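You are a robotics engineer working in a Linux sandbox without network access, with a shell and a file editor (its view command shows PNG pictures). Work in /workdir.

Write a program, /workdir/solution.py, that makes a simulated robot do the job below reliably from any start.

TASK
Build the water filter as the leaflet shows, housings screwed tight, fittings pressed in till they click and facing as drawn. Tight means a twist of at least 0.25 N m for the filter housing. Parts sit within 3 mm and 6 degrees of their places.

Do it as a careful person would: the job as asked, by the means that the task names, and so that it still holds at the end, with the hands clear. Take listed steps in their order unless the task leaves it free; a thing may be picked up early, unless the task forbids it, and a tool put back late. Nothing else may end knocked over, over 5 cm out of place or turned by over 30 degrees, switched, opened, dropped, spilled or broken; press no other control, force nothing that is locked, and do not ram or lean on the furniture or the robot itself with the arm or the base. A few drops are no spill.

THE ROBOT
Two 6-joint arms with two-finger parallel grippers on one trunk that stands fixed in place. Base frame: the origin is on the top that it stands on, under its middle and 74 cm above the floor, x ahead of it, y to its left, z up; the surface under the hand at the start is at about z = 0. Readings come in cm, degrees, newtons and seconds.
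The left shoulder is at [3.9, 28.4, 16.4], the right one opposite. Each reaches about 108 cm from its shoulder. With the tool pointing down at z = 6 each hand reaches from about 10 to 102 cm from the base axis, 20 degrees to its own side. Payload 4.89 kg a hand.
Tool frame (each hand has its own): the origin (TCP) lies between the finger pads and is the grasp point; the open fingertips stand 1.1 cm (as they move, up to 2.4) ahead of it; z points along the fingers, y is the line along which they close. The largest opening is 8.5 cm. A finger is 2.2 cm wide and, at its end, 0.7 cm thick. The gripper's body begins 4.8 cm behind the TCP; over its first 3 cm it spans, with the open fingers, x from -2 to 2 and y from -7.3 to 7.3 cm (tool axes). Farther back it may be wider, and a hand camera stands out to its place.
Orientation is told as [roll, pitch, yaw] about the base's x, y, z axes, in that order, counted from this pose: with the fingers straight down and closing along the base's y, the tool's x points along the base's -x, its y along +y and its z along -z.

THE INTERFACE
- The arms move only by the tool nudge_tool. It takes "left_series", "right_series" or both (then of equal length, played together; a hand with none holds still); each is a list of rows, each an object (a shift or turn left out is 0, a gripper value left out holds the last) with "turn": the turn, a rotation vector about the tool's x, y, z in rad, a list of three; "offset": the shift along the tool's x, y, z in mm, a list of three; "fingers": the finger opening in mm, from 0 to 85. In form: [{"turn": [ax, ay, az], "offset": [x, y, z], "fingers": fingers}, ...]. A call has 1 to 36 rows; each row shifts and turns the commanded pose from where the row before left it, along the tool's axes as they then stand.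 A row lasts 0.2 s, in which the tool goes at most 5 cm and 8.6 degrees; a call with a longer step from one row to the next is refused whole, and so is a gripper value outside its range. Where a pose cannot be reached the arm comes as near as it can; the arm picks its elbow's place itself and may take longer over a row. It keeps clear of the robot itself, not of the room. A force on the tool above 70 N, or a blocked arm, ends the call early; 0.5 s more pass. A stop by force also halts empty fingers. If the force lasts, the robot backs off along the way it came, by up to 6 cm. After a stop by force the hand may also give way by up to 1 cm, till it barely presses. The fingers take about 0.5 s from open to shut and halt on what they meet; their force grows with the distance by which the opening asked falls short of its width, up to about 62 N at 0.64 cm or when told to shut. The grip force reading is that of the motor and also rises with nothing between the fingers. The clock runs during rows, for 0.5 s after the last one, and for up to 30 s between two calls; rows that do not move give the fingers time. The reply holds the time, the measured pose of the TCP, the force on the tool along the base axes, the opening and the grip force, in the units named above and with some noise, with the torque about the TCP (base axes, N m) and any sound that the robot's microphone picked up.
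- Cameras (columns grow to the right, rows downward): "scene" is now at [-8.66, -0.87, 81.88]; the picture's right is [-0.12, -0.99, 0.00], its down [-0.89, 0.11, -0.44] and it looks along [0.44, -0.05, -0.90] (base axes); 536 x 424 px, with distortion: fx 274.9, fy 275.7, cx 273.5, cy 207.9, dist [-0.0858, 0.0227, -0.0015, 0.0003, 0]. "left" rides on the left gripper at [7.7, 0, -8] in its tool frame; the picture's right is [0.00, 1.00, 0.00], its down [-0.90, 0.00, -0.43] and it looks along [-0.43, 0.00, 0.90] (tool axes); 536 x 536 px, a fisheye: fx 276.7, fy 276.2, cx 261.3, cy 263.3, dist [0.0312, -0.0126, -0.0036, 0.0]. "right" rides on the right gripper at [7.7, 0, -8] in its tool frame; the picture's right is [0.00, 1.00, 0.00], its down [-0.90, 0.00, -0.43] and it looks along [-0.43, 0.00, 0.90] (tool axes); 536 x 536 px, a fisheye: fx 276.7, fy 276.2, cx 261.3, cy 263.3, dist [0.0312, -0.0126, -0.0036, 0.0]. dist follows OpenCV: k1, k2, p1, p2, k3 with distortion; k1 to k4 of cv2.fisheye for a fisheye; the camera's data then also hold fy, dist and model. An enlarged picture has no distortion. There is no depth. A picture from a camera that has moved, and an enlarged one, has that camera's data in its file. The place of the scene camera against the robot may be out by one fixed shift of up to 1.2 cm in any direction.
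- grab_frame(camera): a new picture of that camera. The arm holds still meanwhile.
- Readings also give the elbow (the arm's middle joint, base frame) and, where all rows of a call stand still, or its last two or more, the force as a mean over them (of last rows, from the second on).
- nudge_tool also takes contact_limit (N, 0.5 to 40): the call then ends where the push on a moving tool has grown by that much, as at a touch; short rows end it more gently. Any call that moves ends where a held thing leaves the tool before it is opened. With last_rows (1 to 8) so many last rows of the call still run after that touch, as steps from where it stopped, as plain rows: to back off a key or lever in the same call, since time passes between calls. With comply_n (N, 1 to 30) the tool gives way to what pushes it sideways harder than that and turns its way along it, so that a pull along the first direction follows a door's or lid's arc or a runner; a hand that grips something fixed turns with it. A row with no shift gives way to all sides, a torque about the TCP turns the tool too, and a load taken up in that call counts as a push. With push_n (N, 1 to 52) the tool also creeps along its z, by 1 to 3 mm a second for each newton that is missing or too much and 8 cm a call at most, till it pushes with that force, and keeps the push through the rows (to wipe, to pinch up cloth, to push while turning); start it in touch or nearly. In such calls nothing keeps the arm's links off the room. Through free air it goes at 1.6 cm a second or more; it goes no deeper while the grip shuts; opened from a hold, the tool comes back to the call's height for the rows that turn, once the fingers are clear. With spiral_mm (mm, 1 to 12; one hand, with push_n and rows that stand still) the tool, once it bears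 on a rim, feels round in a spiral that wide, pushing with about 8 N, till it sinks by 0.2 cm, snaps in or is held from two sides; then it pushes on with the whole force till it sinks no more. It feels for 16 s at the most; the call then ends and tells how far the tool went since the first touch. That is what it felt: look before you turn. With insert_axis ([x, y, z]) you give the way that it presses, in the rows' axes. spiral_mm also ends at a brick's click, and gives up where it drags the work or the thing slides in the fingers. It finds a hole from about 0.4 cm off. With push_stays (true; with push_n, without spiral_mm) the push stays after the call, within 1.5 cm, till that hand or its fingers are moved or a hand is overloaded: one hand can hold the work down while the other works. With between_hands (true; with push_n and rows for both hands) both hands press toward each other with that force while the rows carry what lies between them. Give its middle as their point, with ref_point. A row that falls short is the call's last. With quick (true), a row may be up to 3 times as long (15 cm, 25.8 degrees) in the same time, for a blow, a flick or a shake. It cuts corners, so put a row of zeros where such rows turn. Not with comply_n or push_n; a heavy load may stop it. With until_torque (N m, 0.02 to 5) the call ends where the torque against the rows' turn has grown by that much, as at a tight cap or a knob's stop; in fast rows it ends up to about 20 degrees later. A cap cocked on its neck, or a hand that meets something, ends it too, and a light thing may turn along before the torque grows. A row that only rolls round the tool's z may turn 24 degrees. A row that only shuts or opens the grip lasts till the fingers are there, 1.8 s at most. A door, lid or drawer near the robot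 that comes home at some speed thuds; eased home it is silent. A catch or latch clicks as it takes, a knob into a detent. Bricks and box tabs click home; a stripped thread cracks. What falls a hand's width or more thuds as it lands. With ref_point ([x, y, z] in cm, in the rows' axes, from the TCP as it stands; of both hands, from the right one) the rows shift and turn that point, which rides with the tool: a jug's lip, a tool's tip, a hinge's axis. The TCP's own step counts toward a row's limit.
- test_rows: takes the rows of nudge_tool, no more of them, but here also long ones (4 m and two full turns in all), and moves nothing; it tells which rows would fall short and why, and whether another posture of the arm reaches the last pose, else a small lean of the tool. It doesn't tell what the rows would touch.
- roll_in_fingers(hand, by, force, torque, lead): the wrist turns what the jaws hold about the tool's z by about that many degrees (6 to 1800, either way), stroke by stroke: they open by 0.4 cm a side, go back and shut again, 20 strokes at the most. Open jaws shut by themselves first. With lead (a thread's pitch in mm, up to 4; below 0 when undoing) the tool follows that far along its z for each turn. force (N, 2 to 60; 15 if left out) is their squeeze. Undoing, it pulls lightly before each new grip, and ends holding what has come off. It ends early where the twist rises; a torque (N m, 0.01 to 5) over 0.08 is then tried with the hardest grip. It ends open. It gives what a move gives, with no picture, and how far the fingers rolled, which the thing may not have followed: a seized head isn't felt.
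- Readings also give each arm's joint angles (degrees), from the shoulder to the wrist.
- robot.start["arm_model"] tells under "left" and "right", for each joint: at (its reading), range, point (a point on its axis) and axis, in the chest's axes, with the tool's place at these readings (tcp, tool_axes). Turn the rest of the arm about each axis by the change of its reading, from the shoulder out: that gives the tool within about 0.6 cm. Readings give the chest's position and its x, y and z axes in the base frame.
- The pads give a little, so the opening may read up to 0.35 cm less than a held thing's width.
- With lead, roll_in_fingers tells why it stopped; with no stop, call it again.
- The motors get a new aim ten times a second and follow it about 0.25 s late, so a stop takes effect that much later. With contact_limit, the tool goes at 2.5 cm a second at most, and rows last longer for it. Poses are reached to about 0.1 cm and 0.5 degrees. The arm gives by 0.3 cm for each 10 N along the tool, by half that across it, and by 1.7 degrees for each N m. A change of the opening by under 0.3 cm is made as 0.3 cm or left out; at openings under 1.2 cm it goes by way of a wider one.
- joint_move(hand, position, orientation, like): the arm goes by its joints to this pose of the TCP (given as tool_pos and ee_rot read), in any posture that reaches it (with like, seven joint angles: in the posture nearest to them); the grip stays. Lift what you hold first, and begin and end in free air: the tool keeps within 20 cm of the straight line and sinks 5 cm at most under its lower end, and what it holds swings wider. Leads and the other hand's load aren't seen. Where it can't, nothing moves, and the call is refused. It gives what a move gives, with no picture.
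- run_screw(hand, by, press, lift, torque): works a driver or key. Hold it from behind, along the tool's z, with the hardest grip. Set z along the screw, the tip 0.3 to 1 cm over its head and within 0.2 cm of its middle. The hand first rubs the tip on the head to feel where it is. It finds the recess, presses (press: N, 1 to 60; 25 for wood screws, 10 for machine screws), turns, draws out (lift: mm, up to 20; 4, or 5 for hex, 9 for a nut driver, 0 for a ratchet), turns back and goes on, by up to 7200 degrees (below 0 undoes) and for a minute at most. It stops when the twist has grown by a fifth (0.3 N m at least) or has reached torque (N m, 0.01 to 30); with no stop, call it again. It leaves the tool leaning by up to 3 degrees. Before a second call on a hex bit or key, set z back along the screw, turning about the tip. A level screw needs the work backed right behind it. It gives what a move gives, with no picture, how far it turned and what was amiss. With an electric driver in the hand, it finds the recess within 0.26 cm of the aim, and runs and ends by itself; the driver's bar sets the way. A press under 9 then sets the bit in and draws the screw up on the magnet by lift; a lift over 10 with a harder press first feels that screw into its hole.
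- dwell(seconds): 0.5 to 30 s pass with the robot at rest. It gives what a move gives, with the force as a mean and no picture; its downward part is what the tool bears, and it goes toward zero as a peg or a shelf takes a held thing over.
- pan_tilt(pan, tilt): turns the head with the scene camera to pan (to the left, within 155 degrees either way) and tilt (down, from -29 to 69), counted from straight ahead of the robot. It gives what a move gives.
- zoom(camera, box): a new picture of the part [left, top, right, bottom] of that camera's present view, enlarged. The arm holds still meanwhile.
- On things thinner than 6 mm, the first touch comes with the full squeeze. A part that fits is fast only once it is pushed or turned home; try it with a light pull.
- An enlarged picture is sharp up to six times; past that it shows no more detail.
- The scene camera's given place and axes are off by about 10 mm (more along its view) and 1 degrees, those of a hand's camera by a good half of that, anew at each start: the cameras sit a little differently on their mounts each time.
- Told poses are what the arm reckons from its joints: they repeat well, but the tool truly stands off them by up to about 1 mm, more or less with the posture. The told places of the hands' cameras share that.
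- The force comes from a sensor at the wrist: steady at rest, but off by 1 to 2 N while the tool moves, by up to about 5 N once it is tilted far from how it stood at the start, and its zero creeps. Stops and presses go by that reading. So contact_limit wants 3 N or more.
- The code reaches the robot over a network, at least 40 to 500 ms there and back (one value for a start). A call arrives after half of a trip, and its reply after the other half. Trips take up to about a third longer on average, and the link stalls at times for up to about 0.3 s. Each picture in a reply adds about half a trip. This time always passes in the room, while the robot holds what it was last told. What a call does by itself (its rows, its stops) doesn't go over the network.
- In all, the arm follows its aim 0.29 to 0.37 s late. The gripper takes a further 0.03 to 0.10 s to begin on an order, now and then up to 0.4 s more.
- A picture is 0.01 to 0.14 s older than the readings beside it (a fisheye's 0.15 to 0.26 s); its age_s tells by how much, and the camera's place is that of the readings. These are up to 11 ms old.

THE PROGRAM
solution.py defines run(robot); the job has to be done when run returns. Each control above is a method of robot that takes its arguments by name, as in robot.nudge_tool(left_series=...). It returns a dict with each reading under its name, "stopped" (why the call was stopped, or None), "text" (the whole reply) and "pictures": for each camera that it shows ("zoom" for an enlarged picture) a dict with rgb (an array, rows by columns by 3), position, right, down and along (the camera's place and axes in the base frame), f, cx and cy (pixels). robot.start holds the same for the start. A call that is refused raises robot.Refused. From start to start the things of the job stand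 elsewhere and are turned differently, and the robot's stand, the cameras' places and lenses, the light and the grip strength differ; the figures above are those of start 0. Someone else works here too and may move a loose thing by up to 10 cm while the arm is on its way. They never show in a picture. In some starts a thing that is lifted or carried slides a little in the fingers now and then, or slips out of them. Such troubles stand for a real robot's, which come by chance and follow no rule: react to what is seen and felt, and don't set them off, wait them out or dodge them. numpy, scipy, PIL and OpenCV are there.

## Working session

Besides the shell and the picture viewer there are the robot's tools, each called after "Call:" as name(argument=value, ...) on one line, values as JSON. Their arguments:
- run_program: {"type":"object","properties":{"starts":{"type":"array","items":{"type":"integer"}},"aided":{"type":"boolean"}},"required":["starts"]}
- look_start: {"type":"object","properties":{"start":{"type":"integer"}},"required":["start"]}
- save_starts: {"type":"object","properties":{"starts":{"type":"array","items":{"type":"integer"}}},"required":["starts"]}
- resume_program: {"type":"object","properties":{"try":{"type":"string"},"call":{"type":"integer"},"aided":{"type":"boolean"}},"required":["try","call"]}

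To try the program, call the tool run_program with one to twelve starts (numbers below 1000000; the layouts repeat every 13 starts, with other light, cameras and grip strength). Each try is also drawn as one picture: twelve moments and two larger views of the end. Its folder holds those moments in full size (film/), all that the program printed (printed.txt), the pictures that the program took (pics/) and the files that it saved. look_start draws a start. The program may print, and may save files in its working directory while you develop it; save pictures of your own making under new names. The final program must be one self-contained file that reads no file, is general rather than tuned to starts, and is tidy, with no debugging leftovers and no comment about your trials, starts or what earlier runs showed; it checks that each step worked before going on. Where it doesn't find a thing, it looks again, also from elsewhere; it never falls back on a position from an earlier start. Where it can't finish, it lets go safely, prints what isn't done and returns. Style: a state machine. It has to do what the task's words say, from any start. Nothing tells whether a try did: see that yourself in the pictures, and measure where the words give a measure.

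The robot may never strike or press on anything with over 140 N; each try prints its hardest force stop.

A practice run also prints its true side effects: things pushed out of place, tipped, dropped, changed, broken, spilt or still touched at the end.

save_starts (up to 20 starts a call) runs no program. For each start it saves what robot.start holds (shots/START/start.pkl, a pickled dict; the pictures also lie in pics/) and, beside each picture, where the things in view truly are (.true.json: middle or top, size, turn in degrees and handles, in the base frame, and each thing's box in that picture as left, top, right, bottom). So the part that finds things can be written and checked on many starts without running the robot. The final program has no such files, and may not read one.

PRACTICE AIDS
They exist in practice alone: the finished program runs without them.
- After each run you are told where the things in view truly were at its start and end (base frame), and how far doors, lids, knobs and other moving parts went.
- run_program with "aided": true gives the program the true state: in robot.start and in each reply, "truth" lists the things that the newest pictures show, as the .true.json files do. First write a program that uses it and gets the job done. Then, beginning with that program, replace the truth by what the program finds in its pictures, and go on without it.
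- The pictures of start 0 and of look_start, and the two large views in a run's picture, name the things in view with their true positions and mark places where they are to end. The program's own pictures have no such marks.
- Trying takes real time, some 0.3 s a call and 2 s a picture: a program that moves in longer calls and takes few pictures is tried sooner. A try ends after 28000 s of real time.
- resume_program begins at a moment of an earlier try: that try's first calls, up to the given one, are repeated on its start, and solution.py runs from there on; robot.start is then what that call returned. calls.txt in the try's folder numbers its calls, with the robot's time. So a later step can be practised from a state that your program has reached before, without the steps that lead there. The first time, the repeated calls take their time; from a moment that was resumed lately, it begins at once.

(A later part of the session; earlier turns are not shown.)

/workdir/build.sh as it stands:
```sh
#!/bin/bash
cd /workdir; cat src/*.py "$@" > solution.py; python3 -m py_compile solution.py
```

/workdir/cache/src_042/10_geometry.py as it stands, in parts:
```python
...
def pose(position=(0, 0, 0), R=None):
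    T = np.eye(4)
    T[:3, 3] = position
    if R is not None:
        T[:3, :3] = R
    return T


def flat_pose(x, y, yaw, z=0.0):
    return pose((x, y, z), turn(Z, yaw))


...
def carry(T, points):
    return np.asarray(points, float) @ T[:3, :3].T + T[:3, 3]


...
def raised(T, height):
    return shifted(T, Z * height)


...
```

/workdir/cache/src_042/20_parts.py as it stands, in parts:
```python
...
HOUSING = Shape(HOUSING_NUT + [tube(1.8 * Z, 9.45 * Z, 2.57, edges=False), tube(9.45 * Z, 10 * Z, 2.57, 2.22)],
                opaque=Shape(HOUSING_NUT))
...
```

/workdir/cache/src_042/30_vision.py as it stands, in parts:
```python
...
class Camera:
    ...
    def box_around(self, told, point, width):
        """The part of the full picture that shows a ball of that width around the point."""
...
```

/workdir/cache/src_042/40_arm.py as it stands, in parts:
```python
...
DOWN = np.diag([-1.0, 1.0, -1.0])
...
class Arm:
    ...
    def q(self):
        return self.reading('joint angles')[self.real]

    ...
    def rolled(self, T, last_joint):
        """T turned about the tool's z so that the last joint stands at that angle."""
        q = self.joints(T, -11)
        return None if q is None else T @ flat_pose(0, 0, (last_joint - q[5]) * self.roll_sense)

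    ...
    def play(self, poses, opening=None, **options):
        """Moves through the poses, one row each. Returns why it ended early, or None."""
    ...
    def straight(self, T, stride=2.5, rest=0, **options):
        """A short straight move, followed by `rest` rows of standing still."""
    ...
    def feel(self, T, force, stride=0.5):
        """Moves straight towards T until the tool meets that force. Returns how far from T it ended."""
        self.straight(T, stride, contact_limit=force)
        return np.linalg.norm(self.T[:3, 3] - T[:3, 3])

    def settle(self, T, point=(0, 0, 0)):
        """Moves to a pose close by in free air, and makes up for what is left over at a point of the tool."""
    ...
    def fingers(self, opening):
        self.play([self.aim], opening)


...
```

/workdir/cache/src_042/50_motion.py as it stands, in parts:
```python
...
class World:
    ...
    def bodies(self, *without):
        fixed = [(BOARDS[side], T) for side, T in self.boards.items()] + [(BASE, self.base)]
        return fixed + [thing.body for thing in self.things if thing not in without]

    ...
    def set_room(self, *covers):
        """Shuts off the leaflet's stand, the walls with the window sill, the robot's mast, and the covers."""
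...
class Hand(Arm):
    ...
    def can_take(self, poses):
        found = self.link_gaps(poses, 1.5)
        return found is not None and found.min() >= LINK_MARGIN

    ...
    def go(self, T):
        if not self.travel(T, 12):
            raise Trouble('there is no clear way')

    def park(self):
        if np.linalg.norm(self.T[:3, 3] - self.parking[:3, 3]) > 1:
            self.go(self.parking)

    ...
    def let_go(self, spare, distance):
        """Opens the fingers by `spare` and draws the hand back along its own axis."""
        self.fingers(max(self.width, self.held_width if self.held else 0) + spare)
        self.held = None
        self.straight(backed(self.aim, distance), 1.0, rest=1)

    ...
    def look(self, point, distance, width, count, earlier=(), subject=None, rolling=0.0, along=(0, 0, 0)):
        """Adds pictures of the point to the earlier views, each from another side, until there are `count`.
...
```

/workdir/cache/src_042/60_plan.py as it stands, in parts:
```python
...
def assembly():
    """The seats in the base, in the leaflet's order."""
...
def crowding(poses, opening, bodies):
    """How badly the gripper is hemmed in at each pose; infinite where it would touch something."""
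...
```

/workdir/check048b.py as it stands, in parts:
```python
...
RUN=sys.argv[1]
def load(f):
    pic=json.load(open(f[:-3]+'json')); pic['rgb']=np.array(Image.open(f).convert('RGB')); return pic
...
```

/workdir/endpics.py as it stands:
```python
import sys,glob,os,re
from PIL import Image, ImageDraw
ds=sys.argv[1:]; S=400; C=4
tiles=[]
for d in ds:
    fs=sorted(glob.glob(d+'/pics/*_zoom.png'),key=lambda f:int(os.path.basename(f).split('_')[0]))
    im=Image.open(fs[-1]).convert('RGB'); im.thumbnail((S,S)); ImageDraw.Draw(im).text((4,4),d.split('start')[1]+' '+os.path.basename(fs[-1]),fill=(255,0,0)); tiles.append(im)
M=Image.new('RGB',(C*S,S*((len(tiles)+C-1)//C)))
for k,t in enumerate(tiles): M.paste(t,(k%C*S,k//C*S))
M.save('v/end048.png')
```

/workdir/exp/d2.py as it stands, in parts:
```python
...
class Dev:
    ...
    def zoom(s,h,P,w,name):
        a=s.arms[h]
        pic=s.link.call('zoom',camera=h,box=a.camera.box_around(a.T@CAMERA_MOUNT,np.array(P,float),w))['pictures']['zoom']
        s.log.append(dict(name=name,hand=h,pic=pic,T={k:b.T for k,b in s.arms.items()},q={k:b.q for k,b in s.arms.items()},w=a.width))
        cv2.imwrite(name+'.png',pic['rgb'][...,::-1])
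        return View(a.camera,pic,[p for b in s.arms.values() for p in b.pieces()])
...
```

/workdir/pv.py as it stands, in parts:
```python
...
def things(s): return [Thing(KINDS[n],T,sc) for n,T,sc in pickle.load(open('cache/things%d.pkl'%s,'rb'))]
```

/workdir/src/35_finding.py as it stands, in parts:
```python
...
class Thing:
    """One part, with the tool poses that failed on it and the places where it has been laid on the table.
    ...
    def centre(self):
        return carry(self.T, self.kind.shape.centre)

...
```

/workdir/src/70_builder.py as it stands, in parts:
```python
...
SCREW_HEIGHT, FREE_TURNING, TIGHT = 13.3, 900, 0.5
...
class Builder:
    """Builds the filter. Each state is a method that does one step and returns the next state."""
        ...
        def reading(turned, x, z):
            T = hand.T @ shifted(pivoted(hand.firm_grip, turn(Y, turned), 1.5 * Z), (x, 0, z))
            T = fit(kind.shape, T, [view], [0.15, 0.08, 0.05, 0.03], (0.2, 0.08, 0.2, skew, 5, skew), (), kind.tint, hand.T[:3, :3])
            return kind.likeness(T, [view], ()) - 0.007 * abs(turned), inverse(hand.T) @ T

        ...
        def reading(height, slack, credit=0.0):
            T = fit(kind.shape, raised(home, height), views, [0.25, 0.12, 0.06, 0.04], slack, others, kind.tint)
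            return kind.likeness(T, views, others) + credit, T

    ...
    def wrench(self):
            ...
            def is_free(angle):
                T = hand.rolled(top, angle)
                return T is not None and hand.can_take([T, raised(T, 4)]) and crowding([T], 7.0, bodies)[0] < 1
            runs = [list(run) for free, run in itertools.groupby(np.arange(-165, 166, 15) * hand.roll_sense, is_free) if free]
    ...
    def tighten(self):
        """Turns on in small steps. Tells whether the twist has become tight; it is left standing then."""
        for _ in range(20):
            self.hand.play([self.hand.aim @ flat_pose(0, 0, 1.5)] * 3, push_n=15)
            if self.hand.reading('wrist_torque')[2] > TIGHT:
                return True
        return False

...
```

```bash
cd /workdir && cat > exp/twist.py <<'E'


def run(robot):
    import pickle, types
    first = pickle.load(open('/workdir/shots/152/start.pkl', 'rb'))
    snap = pickle.load(open('/workdir/runs/047_start139/states.pkl', 'rb'))[3]['after']
    b = Builder(types.SimpleNamespace(start=first)); b.link.robot = robot; w = b.world
    b.link.readings = robot.dwell(seconds=0.5)
    for h in b.hands: h.aim = h.T
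    w.base, w.leaflet, w.boards = flat_pose(26.2, -2.7, -38), snap['leaflet'], snap['boards']; w.set_room()
    for seat in assembly():
        t = Thing(seat.kind, w.base @ seat.T, 1); t.seat = seat; w.things.append(t)
    hand = b.hands[1]
    def truth(point, width, names):
        r = robot.zoom(camera=hand.side, box=hand.camera.box_around(hand.T @ hand.mount, point, width))
        tr = r.get('truth') or []
        tr = tr if isinstance(tr, list) else sum((v if isinstance(v, list) else [v] for v in tr.values()), [])
        for e in tr:
            if any(n in str(e.get('name', e)) for n in names): print('   ', {k: v for k, v in e.items() if k != 'box'})
    try:
        point = carry(w.base, (14.3, -0.5, 6))
        hand.look(point, 40, 14, 1)
        truth(point, 9, ['spout', 'knob', 'base'])
    except Exception as e: print('truth failed', repr(e))
    for thing in [t for t in w.things if t.kind.shape is HOUSING]:
        top = pose(np.r_[thing.centre[:2], SCREW_HEIGHT], DOWN); bodies = w.bodies(thing) + w.room; offers = []
        for a in range(-150, 151, 10):
            T = hand.rolled(top, a)
            if T is not None and hand.can_take([T, raised(T, 9)]):
                offers.append((crowding([T, raised(T, 3), raised(T, 6), raised(T, 9)], 6.5, bodies).max(), a))
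        cost, a = min(offers); print(thing.seat.name, 'crowding', cost)
        if not np.isfinite(cost): continue
        T = hand.rolled(top, a); hand.fingers(6.5); hand.go(raised(T, 9)); hand.settle(raised(T, 9))
        if hand.feel(T, 8) > 0.3: print('blocked'); hand.straight(raised(T, 9)); continue
        hand.play([hand.aim] * 3); zero = hand.reading('wrist_torque')[2]
        hand.fingers(4.6); hand.play([hand.aim] * 3, push_n=15); y0 = hand.q[5]; out = []
        for _ in range(16):
            hand.play([hand.aim @ flat_pose(0, 0, -1.0)] * 3, push_n=15)
            out.append('%.1f:%.2f' % (hand.q[5] - y0, hand.reading('wrist_torque')[2] - zero))
        print('  width %.2f, undoing (deg:Nm)' % hand.width, ' '.join(out))
        hand.aim = hand.T; hand.let_go(1.2, 9)
    hand.park()
E
./build.sh exp/twist.py
```

```text
(no output)
```

Call:
resume_program(try="048_start152", call=1039, aided=true)

```text
start 152: the program ran to its end; ended at 1858 s after 83 calls; force stops 0; side effects: none; picture: runs/050_start152/film.png
truly, at the start (base frame, cm): water filter base middle [26.2, -2.7, 2.5], turned -38.0 degrees; red gasket middle [29.2, 36.3, 2.1], turned -90.0 degrees; white filter cartridge middle [47.8, 27.6, 5.3], turned -91.0 degrees; blue cartridge plug middle [39.3, 30.7, 2.2], turned 174.0 degrees; red gasket middle [29.2, 28.5, 2.1], turned -90.0 degrees; black filter cartridge middle [43.1, 19.5, 5.3], turned -101.0 degrees; blue cartridge plug middle [36.8, 25.7, 2.2], turned -21.0 degrees; red gasket middle [29.2, 20.7, 2.1], turned -90.0 degrees; green filter cartridge middle [44.0, 40.2, 5.3], turned -168.0 degrees; blue cartridge plug middle [50.2, 34.5, 1.2], turned -28.0 degrees; spout collar middle [29.2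, -43.0, 2.3], turned -90.0 degrees; filter housing middle [43.7, -25.1, 3.7], turned -14.0 degrees; filter housing middle [47.8, -33.4, 3.7], turned -173.0 degrees; filter housing middle [47.6, -44.2, 3.7], turned 29.0 degrees; inlet elbow middle [33.8, -23.0, 1.4], turned 111.0 degrees; pressure gauge middle [41.0, -44.5, 1.9], turned 8.0 degrees
truly, at the end (base frame, cm): water filter base middle [26.2, -2.7, 2.5], turned -38.0 degrees; red gasket middle [32.9, -7.9, 3.5], turned -78.0 degrees; white filter cartridge middle [19.4, 2.5, 7.5], turned -86.0 degrees; blue cartridge plug middle [19.4, 2.4, 12.1], turned -178.0 degrees; red gasket middle [26.2, -2.8, 3.5], turned -82.0 degrees; black filter cartridge middle [26.2, -2.7, 7.5], turned -95.0 degrees; blue cartridge plug middle [26.2, -2.7, 12.1], turned -17.0 degrees; red gasket middle [19.5, 2.4, 3.5], turned -81.0 degrees; green filter cartridge middle [32.8, -7.9, 7.5], turned -161.0 degrees; blue cartridge plug middle [32.9, -7.9, 12.1], turned -28.0 degrees; spout collar middle [38.7, -9.9, 3.7], turned -173.0 degrees; filter housing middle [26.2, -2.7, 8.7], turned 74.0 degrees; filter housing middle [32.9, -7.9, 8.7], turned -28.0 degrees; filter housing middle [19.4, 2.4, 8.7], turned -153.0 degrees; inlet elbow middle [12.5, 4.7, 5.5], turned -38.0 degrees; pressure gauge middle [16.3, 7.9, 6.4], turned -38.0 degrees
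    {'name': 'water filter base', 'centre': [26.2, -2.7, 2.5], 'size': [34.0, 9.6, 5.0], 'yaw': -38.0, 'tilt': 0, 'foot_top_z': [0.0, 5.0]}
    {'name': 'spout collar', 'centre': [38.7, -9.9, 3.7], 'size': [3.3, 3.3, 0.9], 'yaw': -173.0, 'tilt': 0, 'foot_top_z': [3.2, 4.1]}
housing at the white dot crowding 0.0
  width 5.39, undoing (deg:Nm) -0.2:-0.07 -0.7:-0.65 -1.7:-0.76 -2.5:-0.75 -3.5:-0.66 -4.4:-0.70 -6.4:-0.53 -7.7:-0.35 -8.7:-0.16 -9.6:-0.11 -10.6:-0.10 -11.8:-0.08 -12.8:-0.01 -13.7:-0.06 -14.7:0.02 -15.7:0.04
housing at the black dot crowding 0.0
  width 5.31, undoing (deg:Nm) -0.3:-0.30 -0.6:-0.88 -1.5:-0.87 -2.7:-0.77 -3.4:-0.76 -4.7:-0.64 -5.7:-0.58 -6.8:-0.48 -8.2:-0.42 -9.0:-0.56 -10.3:-0.25 -11.8:-0.31 -12.8:-0.21 -13.8:0.12 -14.8:-0.01 -15.9:-0.16
housing at the green dot crowding 0.0
  width 5.37, undoing (deg:Nm) -0.6:-0.58 -1.7:-0.43 -2.9:0.07 -3.9:-0.06 -4.9:0.08 -5.8:-0.08 -6.8:-0.09 -8.1:0.05 -9.1:-0.07 -10.1:-0.06 -11.1:-0.08 -12.1:-0.07 -13.0:0.02 -14.0:-0.04 -15.0:0.01 -16.0:0.03
```

```bash
cd /workdir && ./build.sh && cmp solution.py cache/final_048.py && echo "identical to the tested build" && cmp solution.py runs/048_start150/solution.py && tail -n 4 solution.py && grep -c "pickle\|open(" solution.py; ls runs | tail -n 4
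```

```text
identical to the tested build


def run(robot):
    Builder(robot).run()
0
048_start159
048_start160
048_start161
050_start152
```

Call:
run_program(starts=[162,5200,13001,30487,52016,101105,156005,260150,393947,533010,722226,910025], aided=false)

```text
start 162: the program ran to its end; ended at 1954 s after 1051 calls; force stops 0; side effects: none; picture: runs/051_start162/film.png
truly, at the start (base frame, cm): water filter base middle [25.2, -6.2, 2.5], turned 161.0 degrees; red gasket middle [25.2, 36.7, 2.1], turned -89.0 degrees; white filter cartridge middle [39.3, 28.0, 5.3], turned 20.0 degrees; blue cartridge plug middle [34.4, 40.5, 2.2], turned 94.0 degrees; red gasket middle [25.4, 28.9, 2.1], turned -89.0 degrees; black filter cartridge middle [38.3, 21.4, 5.3], turned -119.0 degrees; blue cartridge plug middle [33.0, 29.1, 2.4], turned -89.0 degrees; red gasket middle [25.5, 21.1, 2.1], turned -89.0 degrees; green filter cartridge middle [33.7, 34.3, 5.3], turned 78.0 degrees; blue cartridge plug middle [32.2, 24.2, 2.2], turned -77.0 degrees; spout collar middle [24.2, -43.0, 2.3], turned -90.0 degrees; filter housing middle [32.7, -45.4, 3.7], turned -32.0 degrees; filter housing middle [38.0, -27.0, 3.7], turned 129.0 degrees; filter housing middle [43.2, -43.3, 3.7], turned 172.0 degrees; inlet elbow middle [39.5, -34.3, 1.9], turned -47.0 degrees; pressure gauge middle [27.0, -26.9, 1.9], turned 174.0 degrees
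truly, at the end (base frame, cm): water filter base middle [25.2, -6.2, 2.5], turned 161.0 degrees; red gasket middle [17.2, -3.4, 3.4], turned -102.0 degrees; white filter cartridge middle [33.2, -8.9, 7.5], turned 16.0 degrees; blue cartridge plug middle [17.2, -3.5, 12.1], turned 102.0 degrees; red gasket middle [25.2, -6.2, 3.4], turned -93.0 degrees; black filter cartridge middle [25.1, -6.2, 7.5], turned -123.0 degrees; blue cartridge plug middle [33.2, -8.9, 12.1], turned -93.0 degrees; red gasket middle [33.3, -9.0, 3.5], turned -92.0 degrees; green filter cartridge middle [17.1, -3.5, 7.5], turned 89.0 degrees; blue cartridge plug middle [25.1, -6.2, 12.1], turned -80.0 degrees; spout collar middle [11.0, -3.4, 3.7], turned -139.0 degrees; filter housing middle [33.2, -9.0, 8.7], turned 82.0 degrees; filter housing middle [25.2, -6.2, 8.7], turned -159.0 degrees; filter housing middle [17.1, -3.5, 8.7], turned 65.0 degrees; inlet elbow middle [40.5, -8.9, 5.5], turned 161.0 degrees; pressure gauge middle [37.9, -13.1, 6.4], turned 160.0 degrees
gasket at the green dot: the part has slipped out
housing at the black dot: the part met something on its way down
The filter is built.

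start 5200: the program ran to its end; ended at 1821 s after 1020 calls; force stops 0; side effects: none; picture: runs/051_start5200/film.png
truly, at the start (base frame, cm): water filter base middle [28.4, -3.1, 2.5], turned 160.0 degrees; red gasket middle [29.2, 36.3, 2.1], turned -90.0 degrees; white filter cartridge middle [44.5, 31.3, 5.3], turned 170.0 degrees; blue cartridge plug middle [50.1, 38.8, 1.4], turned 22.0 degrees; red gasket middle [29.2, 28.5, 2.1], turned -90.0 degrees; black filter cartridge middle [35.3, 30.7, 5.3], turned -177.0 degrees; blue cartridge plug middle [36.7, 24.6, 2.2], turned -139.0 degrees; red gasket middle [29.2, 20.7, 2.1], turned -90.0 degrees; green filter cartridge middle [39.7, 36.6, 5.3], turned 101.0 degrees; blue cartridge plug middle [39.3, 18.1, 2.2], turned -30.0 degrees; spout collar middle [29.2, -43.0, 2.3], turned -90.0 degrees; filter housing middle [44.8, -27.1, 6.0], turned -90.0 degrees; filter housing middle [44.8, -35.5, 6.0], turned -90.0 degrees; filter housing middle [46.2, -45.3, 3.7], turned 91.0 degrees; inlet elbow middle [35.5, -22.5, 1.4], turned 94.0 degrees; pressure gauge middle [31.1, -27.9, 1.9], turned 57.0 degrees
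truly, at the end (base frame, cm): water filter base middle [28.3, -3.2, 2.5], turned 160.0 degrees; red gasket middle [20.3, -0.4, 3.4], turned -95.0 degrees; white filter cartridge middle [36.3, -6.1, 7.5], turned 164.0 degrees; blue cartridge plug middle [20.3, -0.4, 12.1], turned 38.0 degrees; red gasket middle [28.3, -3.3, 3.4], turned -95.0 degrees; black filter cartridge middle [28.3, -3.2, 7.5], turned 174.0 degrees; blue cartridge plug middle [36.3, -6.1, 12.1], turned -139.0 degrees; red gasket middle [36.3, -6.2, 3.4], turned -96.0 degrees; green filter cartridge middle [20.3, -0.3, 7.5], turned 112.0 degrees; blue cartridge plug middle [28.3, -3.2, 12.1], turned -35.0 degrees; spout collar middle [14.2, -0.3, 3.7], turned -139.0 degrees; filter housing middle [28.3, -3.2, 8.7], turned -100.0 degrees; filter housing middle [36.3, -6.1, 8.7], turned -100.0 degrees; filter housing middle [20.3, -0.3, 8.7], turned 65.0 degrees; inlet elbow middle [43.5, -6.2, 5.5], turned 159.0 degrees; pressure gauge middle [40.9, -10.4, 6.4], turned 160.0 degrees
The filter is built.

start 13001: the program ran to its end; ended at 1755 s after 1059 calls; force stops 0; side effects: none; picture: runs/051_start13001/film.png
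truly, at the start (base frame, cm): water filter base middle [31.8, -1.1, 2.5], turned -142.0 degrees; red gasket middle [29.2, 36.3, 2.1], turned -90.0 degrees; white filter cartridge middle [44.5, 28.5, 5.3], turned -90.0 degrees; blue cartridge plug middle [36.8, 36.3, 2.4], turned -90.0 degrees; red gasket middle [29.2, 28.5, 2.1], turned -90.0 degrees; black filter cartridge middle [44.8, 23.1, 5.3], turned -48.0 degrees; blue cartridge plug middle [50.9, 32.5, 1.2], turned -146.0 degrees; red gasket middle [29.2, 20.7, 2.1], turned -90.0 degrees; green filter cartridge middle [42.3, 37.7, 5.3], turned 35.0 degrees; blue cartridge plug middle [36.8, 20.7, 2.4], turned -90.0 degrees; spout collar middle [29.0, -42.6, 2.3], turned -83.0 degrees; filter housing middle [43.5, -27.3, 3.7], turned -108.0 degrees; filter housing middle [41.4, -35.7, 3.7], turned -172.0 degrees; filter housing middle [48.6, -45.2, 3.6], turned -83.0 degrees; inlet elbow middle [48.2, -33.9, 1.9], turned 75.0 degrees; pressure gauge middle [31.1, -37.6, 1.9], turned -127.0 degrees
truly, at the end (base frame, cm): water filter base middle [31.7, -1.3, 2.5], turned -141.0 degrees; red gasket middle [25.1, -6.7, 3.4], turned -95.0 degrees; white filter cartridge middle [38.3, 4.1, 7.5], turned -96.0 degrees; blue cartridge plug middle [31.7, -1.3, 12.1], turned -106.0 degrees; red gasket middle [31.7, -1.4, 3.5], turned -95.0 degrees; black filter cartridge middle [31.6, -1.2, 7.5], turned -52.0 degrees; blue cartridge plug middle [25.1, -6.7, 12.1], turned -142.0 degrees; red gasket middle [38.3, 4.0, 3.4], turned -95.0 degrees; green filter cartridge middle [25.0, -6.6, 7.5], turned 28.0 degrees; blue cartridge plug middle [38.2, 4.0, 12.1], turned -90.0 degrees; spout collar middle [21.8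, -11.9, 3.7], turned -90.0 degrees; filter housing middle [31.7, -1.3, 8.7], turned -115.0 degrees; filter housing middle [25.0, -6.6, 8.7], turned -165.0 degrees; filter housing middle [38.3, 4.1, 8.7], turned 32.0 degrees; inlet elbow middle [42.1, 10.2, 5.5], turned -141.0 degrees; pressure gauge middle [44.3, 5.8, 6.4], turned -141.0 degrees
The filter is built.

start 30487: the program ran to its end; ended at 1529 s after 955 calls; force stops 0; side effects: none; picture: runs/051_start30487/film.png
truly, at the start (base frame, cm): water filter base middle [28.1, -1.3, 2.5], turned -36.0 degrees; red gasket middle [30.5, 35.8, 2.1], turned -91.0 degrees; white filter cartridge middle [49.0, 25.2, 5.3], turned -39.0 degrees; blue cartridge plug middle [43.2, 36.6, 2.2], turned -176.0 degrees; red gasket middle [30.4, 28.0, 2.1], turned -91.0 degrees; black filter cartridge middle [41.7, 17.8, 5.3], turned -170.0 degrees; blue cartridge plug middle [42.7, 25.3, 2.2], turned 14.0 degrees; red gasket middle [30.2, 20.2, 2.1], turned -91.0 degrees; green filter cartridge middle [36.6, 45.3, 1.6], turned -3.0 degrees; blue cartridge plug middle [48.5, 36.4, 2.2], turned -60.0 degrees; spout collar middle [29.2, -43.0, 2.3], turned -90.0 degrees; filter housing middle [47.1, -24.6, 3.7], turned -111.0 degrees; filter housing middle [46.7, -36.3, 3.7], turned 126.0 degrees; filter housing middle [49.2, -44.7, 3.7], turned 6.0 degrees; inlet elbow middle [29.2, -28.4, 3.5], turned -90.0 degrees; pressure gauge middle [30.3, -37.1, 1.9], turned 82.0 degrees
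truly, at the end (base frame, cm): water filter base middle [27.9, -1.3, 2.5], turned -36.0 degrees; red gasket middle [34.9, -6.4, 3.4], turned -96.0 degrees; white filter cartridge middle [21.1, 3.7, 7.5], turned -44.0 degrees; blue cartridge plug middle [21.1, 3.7, 12.1], turned -177.0 degrees; red gasket middle [28.0, -1.4, 3.4], turned -97.0 degrees; black filter cartridge middle [27.9, -1.3, 7.5], turned -176.0 degrees; blue cartridge plug middle [34.9, -6.4, 12.1], turned 14.0 degrees; red gasket middle [21.1, 3.6, 3.4], turned -98.0 degrees; green filter cartridge middle [34.8, -6.3, 7.5], turned 95.0 degrees; blue cartridge plug middle [27.9, -1.3, 12.1], turned -66.0 degrees; spout collar middle [40.6, -8.1, 3.7], turned 9.0 degrees; filter housing middle [34.8, -6.3, 8.7], turned 14.0 degrees; filter housing middle [27.9, -1.3, 8.7], turned -117.0 degrees; filter housing middle [21.1, 3.7, 8.7], turned 5.0 degrees; inlet elbow middle [14.1, 5.7, 5.5], turned -37.0 degrees; pressure gauge middle [17.8, 9.0, 6.4], turned -36.0 degrees
green cartridge at the green dot: the part is no longer where it was
The filter is built.

start 52016: the program ran to its end; ended at 1805 s after 1074 calls; force stops 0; side effects: none; picture: runs/051_start52016/film.png
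truly, at the start (base frame, cm): water filter base middle [25.4, -2.2, 2.5], turned -146.0 degrees; red gasket middle [29.2, 34.5, 2.1], turned -88.0 degrees; white filter cartridge middle [47.2, 27.8, 5.3], turned 47.0 degrees; blue cartridge plug middle [40.4, 32.8, 2.2], turned 16.0 degrees; red gasket middle [29.5, 26.7, 2.1], turned -88.0 degrees; black filter cartridge middle [43.9, 21.2, 5.3], turned 6.0 degrees; blue cartridge plug middle [37.1, 26.9, 2.4], turned -88.0 degrees; red gasket middle [29.8, 18.9, 2.1], turned -88.0 degrees; green filter cartridge middle [46.3, 44.9, 1.7], turned 0.0 degrees; blue cartridge plug middle [37.3, 20.9, 2.2], turned 179.0 degrees; spout collar middle [29.5, -40.9, 2.3], turned -93.0 degrees; filter housing middle [45.4, -24.2, 3.7], turned 169.0 degrees; filter housing middle [45.5, -34.4, 6.0], turned -93.0 degrees; filter housing middle [46.6, -46.2, 3.7], turned -71.0 degrees; inlet elbow middle [32.1, -26.6, 1.9], turned 89.0 degrees; pressure gauge middle [29.9, -33.4, 4.4], turned -93.0 degrees
truly, at the end (base frame, cm): water filter base middle [25.3, -2.3, 2.5], turned -146.0 degrees; red gasket middle [18.3, -7.1, 3.4], turned -83.0 degrees; white filter cartridge middle [32.4, 2.4, 7.5], turned 51.0 degrees; blue cartridge plug middle [32.4, 2.4, 12.1], turned 20.0 degrees; red gasket middle [25.4, -2.4, 3.4], turned -82.0 degrees; black filter cartridge middle [25.3, -2.3, 7.5], turned 10.0 degrees; blue cartridge plug middle [25.3, -2.3, 12.1], turned -84.0 degrees; red gasket middle [32.5, 2.3, 3.4], turned -82.0 degrees; green filter cartridge middle [18.2, -7.0, 7.5], turned 52.0 degrees; blue cartridge plug middle [18.3, -7.0, 12.1], turned 179.0 degrees; spout collar middle [14.6, -11.8, 3.7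], turned 76.0 degrees; filter housing middle [25.3, -2.3, 8.7], turned -93.0 degrees; filter housing middle [32.4, 2.4, 8.7], turned -101.0 degrees; filter housing middle [18.3, -7.0, 8.7], turned 8.0 degrees; inlet elbow middle [36.8, 8.2, 5.5], turned -146.0 degrees; pressure gauge middle [38.6, 3.6, 6.4], turned -146.0 degrees
The filter is built.

start 101105: the program ran to its end; ended at 1801 s after 1025 calls; force stops 0; side effects: none; picture: runs/051_start101105/film.png
truly, at the start (base frame, cm): water filter base middle [25.6, -7.5, 2.5], turned -11.0 degrees; red gasket middle [29.2, 36.3, 2.1], turned -90.0 degrees; white filter cartridge middle [47.2, 26.3, 5.3], turned 104.0 degrees; blue cartridge plug middle [36.5, 26.6, 2.2], turned -73.0 degrees; red gasket middle [29.2, 28.5, 2.1], turned -90.0 degrees; black filter cartridge middle [41.8, 46.7, 1.6], turned -90.0 degrees; blue cartridge plug middle [45.1, 20.7, 2.2], turned -7.0 degrees; red gasket middle [29.2, 20.7, 2.1], turned -90.0 degrees; green filter cartridge middle [40.7, 34.0, 5.3], turned -43.0 degrees; blue cartridge plug middle [41.5, 28.2, 2.2], turned 1.0 degrees; spout collar middle [29.2, -43.0, 2.3], turned -90.0 degrees; filter housing middle [43.4, -19.0, 2.7], turned 124.0 degrees; filter housing middle [50.1, -35.0, 3.5], turned 0.0 degrees; filter housing middle [48.0, -42.9, 3.7], turned 53.0 degrees; inlet elbow middle [31.1, -26.5, 1.9], turned -143.0 degrees; pressure gauge middle [35.8, -46.7, 1.9], turned -47.0 degrees
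truly, at the end (base frame, cm): water filter base middle [25.6, -7.5, 2.5], turned -11.0 degrees; red gasket middle [33.9, -9.2, 3.5], turned -81.0 degrees; white filter cartridge middle [17.2, -5.9, 7.5], turned 108.0 degrees; blue cartridge plug middle [33.9, -9.1, 12.1], turned 85.0 degrees; red gasket middle [17.3, -5.8, 3.5], turned -119.0 degrees; black filter cartridge middle [25.5, -7.5, 7.5], turned -87.0 degrees; blue cartridge plug middle [25.6, -7.4, 12.1], turned -4.0 degrees; red gasket middle [25.6, -7.5, 3.5], turned -87.0 degrees; green filter cartridge middle [33.9, -9.1, 7.5], turned 114.0 degrees; blue cartridge plug middle [17.3, -5.9, 12.1], turned 1.0 degrees; spout collar middle [40.0, -8.2, 3.7], turned -147.0 degrees; filter housing middle [17.2, -5.9, 8.7], turned 91.0 degrees; filter housing middle [33.9, -9.1, 8.7], turned -19.0 degrees; filter housing middle [25.6, -7.5, 8.7], turned 60.0 degrees; inlet elbow middle [10.1, -6.9, 5.5], turned -11.0 degrees; pressure gauge middle [12.0, -2.4, 6.4], turned -11.0 degrees
gasket at the white dot: the part met something on its way down
The filter is built.

start 156005: the program ran to its end; ended at 1733 s after 1028 calls; force stops 0; side effects: none; picture: runs/051_start156005/film.png
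truly, at the start (base frame, cm): water filter base middle [32.2, -5.8, 2.5], turned -160.0 degrees; red gasket middle [29.1, 34.5, 2.1], turned -85.0 degrees; white filter cartridge middle [45.9, 24.8, 5.3], turned -49.0 degrees; blue cartridge plug middle [36.7, 35.1, 2.4], turned -85.0 degrees; red gasket middle [29.7, 26.7, 2.1], turned -85.0 degrees; black filter cartridge middle [45.5, 16.5, 5.3], turned -109.0 degrees; blue cartridge plug middle [43.5, 36.9, 2.2], turned -84.0 degrees; red gasket middle [30.4, 18.9, 2.1], turned -85.0 degrees; green filter cartridge middle [48.6, 36.6, 5.3], turned 84.0 degrees; blue cartridge plug middle [37.9, 19.5, 2.4], turned -85.0 degrees; spout collar middle [29.8, -42.5, 2.3], turned -93.0 degrees; filter housing middle [46.1, -27.3, 6.0], turned -93.0 degrees; filter housing middle [48.4, -35.3, 3.7], turned 42.0 degrees; filter housing middle [44.2, -45.9, 3.7], turned 92.0 degrees; inlet elbow middle [32.2, -27.7, 1.9], turned 96.0 degrees; pressure gauge middle [32.7, -35.4, 1.9], turned -8.0 degrees
truly, at the end (base frame, cm): water filter base middle [32.0, -5.8, 2.5], turned -160.0 degrees; red gasket middle [24.0, -8.8, 3.4], turned -80.0 degrees; white filter cartridge middle [40.0, -2.9, 7.5], turned -43.0 degrees; blue cartridge plug middle [24.0, -8.8, 12.1], turned -81.0 degrees; red gasket middle [32.0, -5.9, 3.4], turned -81.0 degrees; black filter cartridge middle [32.0, -5.8, 7.5], turned -103.0 degrees; blue cartridge plug middle [39.9, -3.0, 12.1], turned -89.0 degrees; red gasket middle [40.0, -2.9, 3.4], turned -80.0 degrees; green filter cartridge middle [24.0, -8.7, 7.5], turned 89.0 degrees; blue cartridge plug middle [32.0, -5.9, 12.1], turned -91.0 degrees; spout collar middle [19.3, -12.7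, 3.7], turned -117.0 degrees; filter housing middle [40.0, -2.9, 8.7], turned -93.0 degrees; filter housing middle [32.0, -5.8, 8.7], turned -74.0 degrees; filter housing middle [24.0, -8.8, 8.7], turned -91.0 degrees; inlet elbow middle [45.5, 1.8, 5.5], turned -160.0 degrees; pressure gauge middle [46.2, -3.1, 6.4], turned -160.0 degrees
gauge: the part is no longer where it was
The filter is built.

start 260150: the program ran to its end; ended at 1903 s after 1068 calls; force stops 0; side effects: none; picture: runs/051_start260150/film.png
truly, at the start (base frame, cm): water filter base middle [25.7, -0.1, 2.5], turned -179.0 degrees; red gasket middle [29.2, 36.3, 2.1], turned -90.0 degrees; white filter cartridge middle [43.9, 16.6, 5.3], turned -32.0 degrees; blue cartridge plug middle [38.7, 30.3, 2.2], turned -80.0 degrees; red gasket middle [29.2, 28.5, 2.1], turned -90.0 degrees; black filter cartridge middle [45.5, 23.0, 5.3], turned 46.0 degrees; blue cartridge plug middle [50.1, 40.0, 1.2], turned -160.0 degrees; red gasket middle [29.2, 20.7, 2.1], turned -90.0 degrees; green filter cartridge middle [46.9, 29.5, 5.3], turned -104.0 degrees; blue cartridge plug middle [35.6, 14.1, 1.2], turned 159.0 degrees; spout collar middle [29.5, -43.3, 2.3], turned -89.0 degrees; filter housing middle [46.4, -25.8, 3.7], turned -82.0 degrees; filter housing middle [45.0, -35.5, 6.0], turned -89.0 degrees; filter housing middle [48.4, -43.5, 3.7], turned 59.0 degrees; inlet elbow middle [29.5, -27.5, 1.9], turned 110.0 degrees; pressure gauge middle [40.0, -37.9, 1.9], turned -88.0 degrees
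truly, at the end (base frame, cm): water filter base middle [25.7, -0.2, 2.5], turned -179.0 degrees; red gasket middle [17.1, -0.4, 3.5], turned -90.0 degrees; white filter cartridge middle [34.2, 0.0, 7.5], turned -31.0 degrees; blue cartridge plug middle [34.2, 0.1, 12.1], turned -72.0 degrees; red gasket middle [34.3, -0.1, 3.4], turned -89.0 degrees; black filter cartridge middle [25.7, -0.1, 7.5], turned 48.0 degrees; blue cartridge plug middle [25.7, -0.1, 12.1], turned -155.0 degrees; red gasket middle [25.8, -0.2, 3.4], turned -90.0 degrees; green filter cartridge middle [17.2, -0.3, 7.5], turned -102.0 degrees; blue cartridge plug middle [17.2, -0.3, 12.1], turned 91.0 degrees; spout collar middle [11.4, -2.4, 3.7], turned -134.0 degrees; filter housing middle [25.7, -0.2, 8.7], turned 101.0 degrees; filter housing middle [34.2, 0.0, 8.7], turned -79.0 degrees; filter housing middle [17.2, -0.3, 8.7], turned 12.0 degrees; inlet elbow middle [41.0, 2.5, 5.5], turned -179.0 degrees; pressure gauge middle [40.0, -2.3, 6.4], turned -179.0 degrees
elbow: the move ended early: stopped in row 12 (right hand): the held thing left the tool; the commanded pose is now the measured one
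The filter is built.

start 393947: the program ran to its end; ended at 2189 s after 1023 calls; force stops 0; side effects: none; picture: runs/051_start393947/film.png
truly, at the start (base frame, cm): water filter base middle [31.3, 5.3, 2.5], turned 19.0 degrees; red gasket middle [29.9, 45.6, 2.1], turned -88.0 degrees; white filter cartridge middle [49.2, 48.5, 5.3], turned 2.0 degrees; blue cartridge plug middle [37.2, 47.7, 2.2], turned -133.0 degrees; red gasket middle [30.2, 37.9, 2.1], turned -88.0 degrees; black filter cartridge middle [47.4, 20.8, 1.7], turned 3.0 degrees; blue cartridge plug middle [36.9, 36.6, 2.2], turned -34.0 degrees; red gasket middle [30.6, 30.1, 2.1], turned -88.0 degrees; green filter cartridge middle [42.7, 43.2, 5.3], turned -169.0 degrees; blue cartridge plug middle [42.6, 35.2, 2.2], turned -84.0 degrees; spout collar middle [29.1, -33.0, 2.3], turned -87.0 degrees; filter housing middle [47.7, -2.7, 2.7], turned -132.0 degrees; filter housing middle [44.3, -24.6, 6.0], turned -87.0 degrees; filter housing middle [46.7, -36.2, 3.7], turned -96.0 degrees; inlet elbow middle [31.0, -17.3, 1.9], turned -64.0 degrees; pressure gauge middle [29.0, -22.8, 1.9], turned 68.0 degrees
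truly, at the end (base frame, cm): water filter base middle [31.2, 5.3, 2.5], turned 20.0 degrees; red gasket middle [39.3, 8.2, 3.4], turned -81.0 degrees; white filter cartridge middle [23.2, 2.5, 7.5], turned 21.0 degrees; blue cartridge plug middle [39.2, 8.3, 12.1], turned -136.0 degrees; red gasket middle [31.3, 5.3, 3.5], turned -83.0 degrees; black filter cartridge middle [31.2, 5.4, 7.5], turned -35.0 degrees; blue cartridge plug middle [23.3, 2.4, 12.1], turned -17.0 degrees; red gasket middle [23.3, 2.4, 3.4], turned -81.0 degrees; green filter cartridge middle [39.2, 8.3, 7.5], turned -163.0 degrees; blue cartridge plug middle [31.2, 5.3, 12.1], turned -81.0 degrees; spout collar middle [44.0, 12.1, 3.7], turned -113.0 degrees; filter housing middle [39.2, 8.2, 8.7], turned -166.0 degrees; filter housing middle [23.2, 2.4, 8.7], turned -88.0 degrees; filter housing middle [31.2, 5.3, 8.7], turned 31.0 degrees; inlet elbow middle [17.6, -2.2, 5.5], turned 19.0 degrees; pressure gauge middle [17.0, 2.7, 6.4], turned 21.0 degrees
The filter is built.

start 533010: the program ran to its end; ended at 1824 s after 1010 calls; force stops 0; side effects: none; picture: runs/051_start533010/film.png
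truly, at the start (base frame, cm): water filter base middle [32.0, -1.6, 2.5], turned -20.0 degrees; red gasket middle [29.5, 33.2, 2.1], turned -91.0 degrees; white filter cartridge middle [44.7, 25.3, 5.3], turned -91.0 degrees; blue cartridge plug middle [39.7, 37.1, 2.2], turned -42.0 degrees; red gasket middle [29.4, 25.4, 2.1], turned -91.0 degrees; black filter cartridge middle [41.7, 7.0, 1.7], turned -177.0 degrees; blue cartridge plug middle [50.3, 28.2, 1.2], turned 92.0 degrees; red gasket middle [29.3, 17.6, 2.1], turned -91.0 degrees; green filter cartridge middle [38.4, 19.8, 5.3], turned -102.0 degrees; blue cartridge plug middle [50.4, 36.4, 1.2], turned -168.0 degrees; spout collar middle [32.4, -46.7, 2.3], turned -89.0 degrees; filter housing middle [44.3, -29.4, 3.7], turned -88.0 degrees; filter housing middle [47.8, -38.9, 6.0], turned -89.0 degrees; filter housing middle [53.9, -49.4, 3.4], turned 1.0 degrees; inlet elbow middle [35.4, -32.9, 1.9], turned -159.0 degrees; pressure gauge middle [33.0, -27.9, 1.9], turned 90.0 degrees
truly, at the end (base frame, cm): water filter base middle [32.0, -1.7, 2.5], turned -19.0 degrees; red gasket middle [32.1, -1.8, 3.4], turned -95.0 degrees; white filter cartridge middle [24.0, 1.2, 7.5], turned -88.0 degrees; blue cartridge plug middle [23.9, 1.1, 12.1], turned -48.0 degrees; red gasket middle [40.1, -4.6, 3.4], turned -94.0 degrees; black filter cartridge middle [32.0, -1.7, 7.5], turned 120.0 degrees; blue cartridge plug middle [31.9, -1.7, 12.1], turned 92.0 degrees; red gasket middle [24.0, 1.1, 3.4], turned -94.0 degrees; green filter cartridge middle [39.9, -4.6, 7.5], turned -107.0 degrees; blue cartridge plug middle [40.0, -4.6, 12.1], turned -169.0 degrees; spout collar middle [46.1, -4.7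, 3.7], turned -154.0 degrees; filter housing middle [32.0, -1.7, 8.7], turned -98.0 degrees; filter housing middle [24.0, 1.1, 8.7], turned -99.0 degrees; filter housing middle [40.0, -4.6, 8.7], turned -33.0 degrees; inlet elbow middle [16.7, 1.1, 5.5], turned -20.0 degrees; pressure gauge middle [19.3, 5.3, 6.4], turned -19.0 degrees
The filter is built.

start 722226: the program ran to its end; ended at 1600 s after 929 calls; force stops 0; side effects: none; picture: runs/051_start722226/film.png
truly, at the start (base frame, cm): water filter base middle [23.9, -3.1, 2.5], turned 22.0 degrees; red gasket middle [24.2, 41.3, 2.1], turned -90.0 degrees; white filter cartridge middle [41.0, 35.8, 5.3], turned -121.0 degrees; blue cartridge plug middle [35.8, 37.2, 2.2], turned 176.0 degrees; red gasket middle [24.2, 33.5, 2.1], turned -90.0 degrees; black filter cartridge middle [40.8, 26.8, 5.3], turned 1.0 degrees; blue cartridge plug middle [40.3, 19.8, 1.2], turned 43.0 degrees; red gasket middle [24.2, 25.7, 2.1], turned -90.0 degrees; green filter cartridge middle [34.1, 24.2, 5.3], turned -97.0 degrees; blue cartridge plug middle [38.3, 46.5, 1.2], turned -67.0 degrees; spout collar middle [24.2, -38.0, 2.3], turned -90.0 degrees; filter housing middle [39.8, -22.1, 6.0], turned -90.0 degrees; filter housing middle [39.8, -30.5, 6.0], turned -90.0 degrees; filter housing middle [36.1, -39.8, 3.7], turned 88.0 degrees; inlet elbow middle [24.2, -23.4, 3.5], turned -90.0 degrees; pressure gauge middle [24.2, -30.5, 4.4], turned -90.0 degrees
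truly, at the end (base frame, cm): water filter base middle [23.8, -3.2, 2.5], turned 22.0 degrees; red gasket middle [31.7, 0.0, 3.5], turned -82.0 degrees; white filter cartridge middle [15.9, -6.3, 7.5], turned -114.0 degrees; blue cartridge plug middle [23.8, -3.1, 12.1], turned 177.0 degrees; red gasket middle [23.8, -3.1, 3.4], turned -84.0 degrees; black filter cartridge middle [23.8, -3.1, 7.5], turned 6.0 degrees; blue cartridge plug middle [31.7, 0.0, 12.1], turned 51.0 degrees; red gasket middle [15.9, -6.4, 3.4], turned -81.0 degrees; green filter cartridge middle [31.6, 0.0, 7.5], turned -83.0 degrees; blue cartridge plug middle [16.0, -6.3, 12.1], turned -51.0 degrees; spout collar middle [36.3, 4.0, 3.7], turned -113.0 degrees; filter housing middle [23.8, -3.2, 8.7], turned -89.0 degrees; filter housing middle [15.9, -6.3, 8.7], turned -88.0 degrees; filter housing middle [31.7, 0.0, 8.7], turned 114.0 degrees; inlet elbow middle [10.4, -11.1, 5.5], turned 22.0 degrees; pressure gauge middle [9.6, -6.3, 6.4], turned 22.0 degrees
The filter is built.

start 910025: the program ran to its end; ended at 1929 s after 1052 calls; force stops 0; side effects: none; picture: runs/051_start910025/film.png
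truly, at the start (base frame, cm): water filter base middle [29.3, 5.9, 2.5], turned -32.0 degrees; red gasket middle [29.2, 46.3, 2.1], turned -90.0 degrees; white filter cartridge middle [47.4, 40.9, 5.3], turned -21.0 degrees; blue cartridge plug middle [35.5, 40.7, 2.2], turned -157.0 degrees; red gasket middle [29.2, 38.5, 2.1], turned -90.0 degrees; black filter cartridge middle [39.6, 26.9, 5.3], turned -133.0 degrees; blue cartridge plug middle [41.7, 47.7, 2.2], turned 43.0 degrees; red gasket middle [29.2, 30.7, 2.1], turned -90.0 degrees; green filter cartridge middle [46.6, 27.5, 5.3], turned 12.0 degrees; blue cartridge plug middle [42.3, 41.8, 2.2], turned -92.0 degrees; spout collar middle [29.5, -34.7, 2.3], turned -90.0 degrees; filter housing middle [45.2, -18.9, 6.0], turned -90.0 degrees; filter housing middle [49.3, -28.7, 3.7], turned 10.0 degrees; filter housing middle [41.9, -37.1, 3.7], turned -114.0 degrees; inlet elbow middle [33.9, -12.4, 0.9], turned -58.0 degrees; pressure gauge middle [32.9, -20.0, 1.9], turned -20.0 degrees
truly, at the end (base frame, cm): water filter base middle [29.2, 5.7, 2.5], turned -32.0 degrees; red gasket middle [29.2, 5.7, 3.4], turned -94.0 degrees; white filter cartridge middle [22.0, 10.3, 7.5], turned -23.0 degrees; blue cartridge plug middle [29.3, 5.8, 12.1], turned -156.0 degrees; red gasket middle [36.5, 1.2, 3.4], turned -93.0 degrees; black filter cartridge middle [29.2, 5.8, 7.5], turned -133.0 degrees; blue cartridge plug middle [22.0, 10.2, 12.1], turned 44.0 degrees; red gasket middle [22.0, 10.2, 3.4], turned -93.0 degrees; green filter cartridge middle [36.4, 1.3, 7.5], turned -3.0 degrees; blue cartridge plug middle [36.4, 1.3, 12.1], turned -94.0 degrees; spout collar middle [42.5, -0.1, 3.7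], turned -152.0 degrees; filter housing middle [22.0, 10.2, 8.7], turned -97.0 degrees; filter housing middle [36.5, 1.3, 8.7], turned 66.0 degrees; filter housing middle [29.2, 5.7, 8.7], turned 142.0 degrees; inlet elbow middle [14.9, 11.7, 5.5], turned -31.0 degrees; pressure gauge middle [18.3, 15.3, 6.4], turned -31.0 degrees
plug at the white dot: the part is no longer where it was
elbow: the move ended early: stopped in row 3 (right hand): the held thing left the tool; the commanded pose is now the measured one
The filter is built.
```

Call:
save_starts(starts=[162,5200,13001,30487,52016,101105,156005,260150,393947,533010,722226,910025])

```text
shots/162: start.pkl, pics/000_scene.true.json, pics/000_right.true.json, pics/000_left.true.json
shots/5200: start.pkl, pics/000_scene.true.json, pics/000_right.true.json, pics/000_left.true.json
shots/13001: start.pkl, pics/000_scene.true.json, pics/000_right.true.json, pics/000_left.true.json
shots/30487: start.pkl, pics/000_scene.true.json, pics/000_right.true.json, pics/000_left.true.json
shots/52016: start.pkl, pics/000_scene.true.json, pics/000_right.true.json, pics/000_left.true.json
shots/101105: start.pkl, pics/000_scene.true.json, pics/000_right.true.json, pics/000_left.true.json
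shots/156005: start.pkl, pics/000_scene.true.json, pics/000_right.true.json, pics/000_left.true.json
shots/260150: start.pkl, pics/000_scene.true.json, pics/000_right.true.json, pics/000_left.true.json
shots/393947: start.pkl, pics/000_scene.true.json, pics/000_right.true.json, pics/000_left.true.json
shots/533010: start.pkl, pics/000_scene.true.json, pics/000_right.true.json, pics/000_left.true.json
shots/722226: start.pkl, pics/000_scene.true.json, pics/000_right.true.json, pics/000_left.true.json
shots/910025: start.pkl, pics/000_scene.true.json, pics/000_right.true.json, pics/000_left.true.json
```

```bash
cd /workdir && cmp solution.py cache/final_048.py && cmp solution.py runs/051_start162/solution.py && echo "same build"
sed -i "s#v/end048.png#v/end.png#" endpics.py && python3 endpics.py $(for s in 162 5200 13001 30487 52016 101105 156005 260150 393947 533010 722226 910025; do echo runs/051_start$s; done)
```

```text
same build
```

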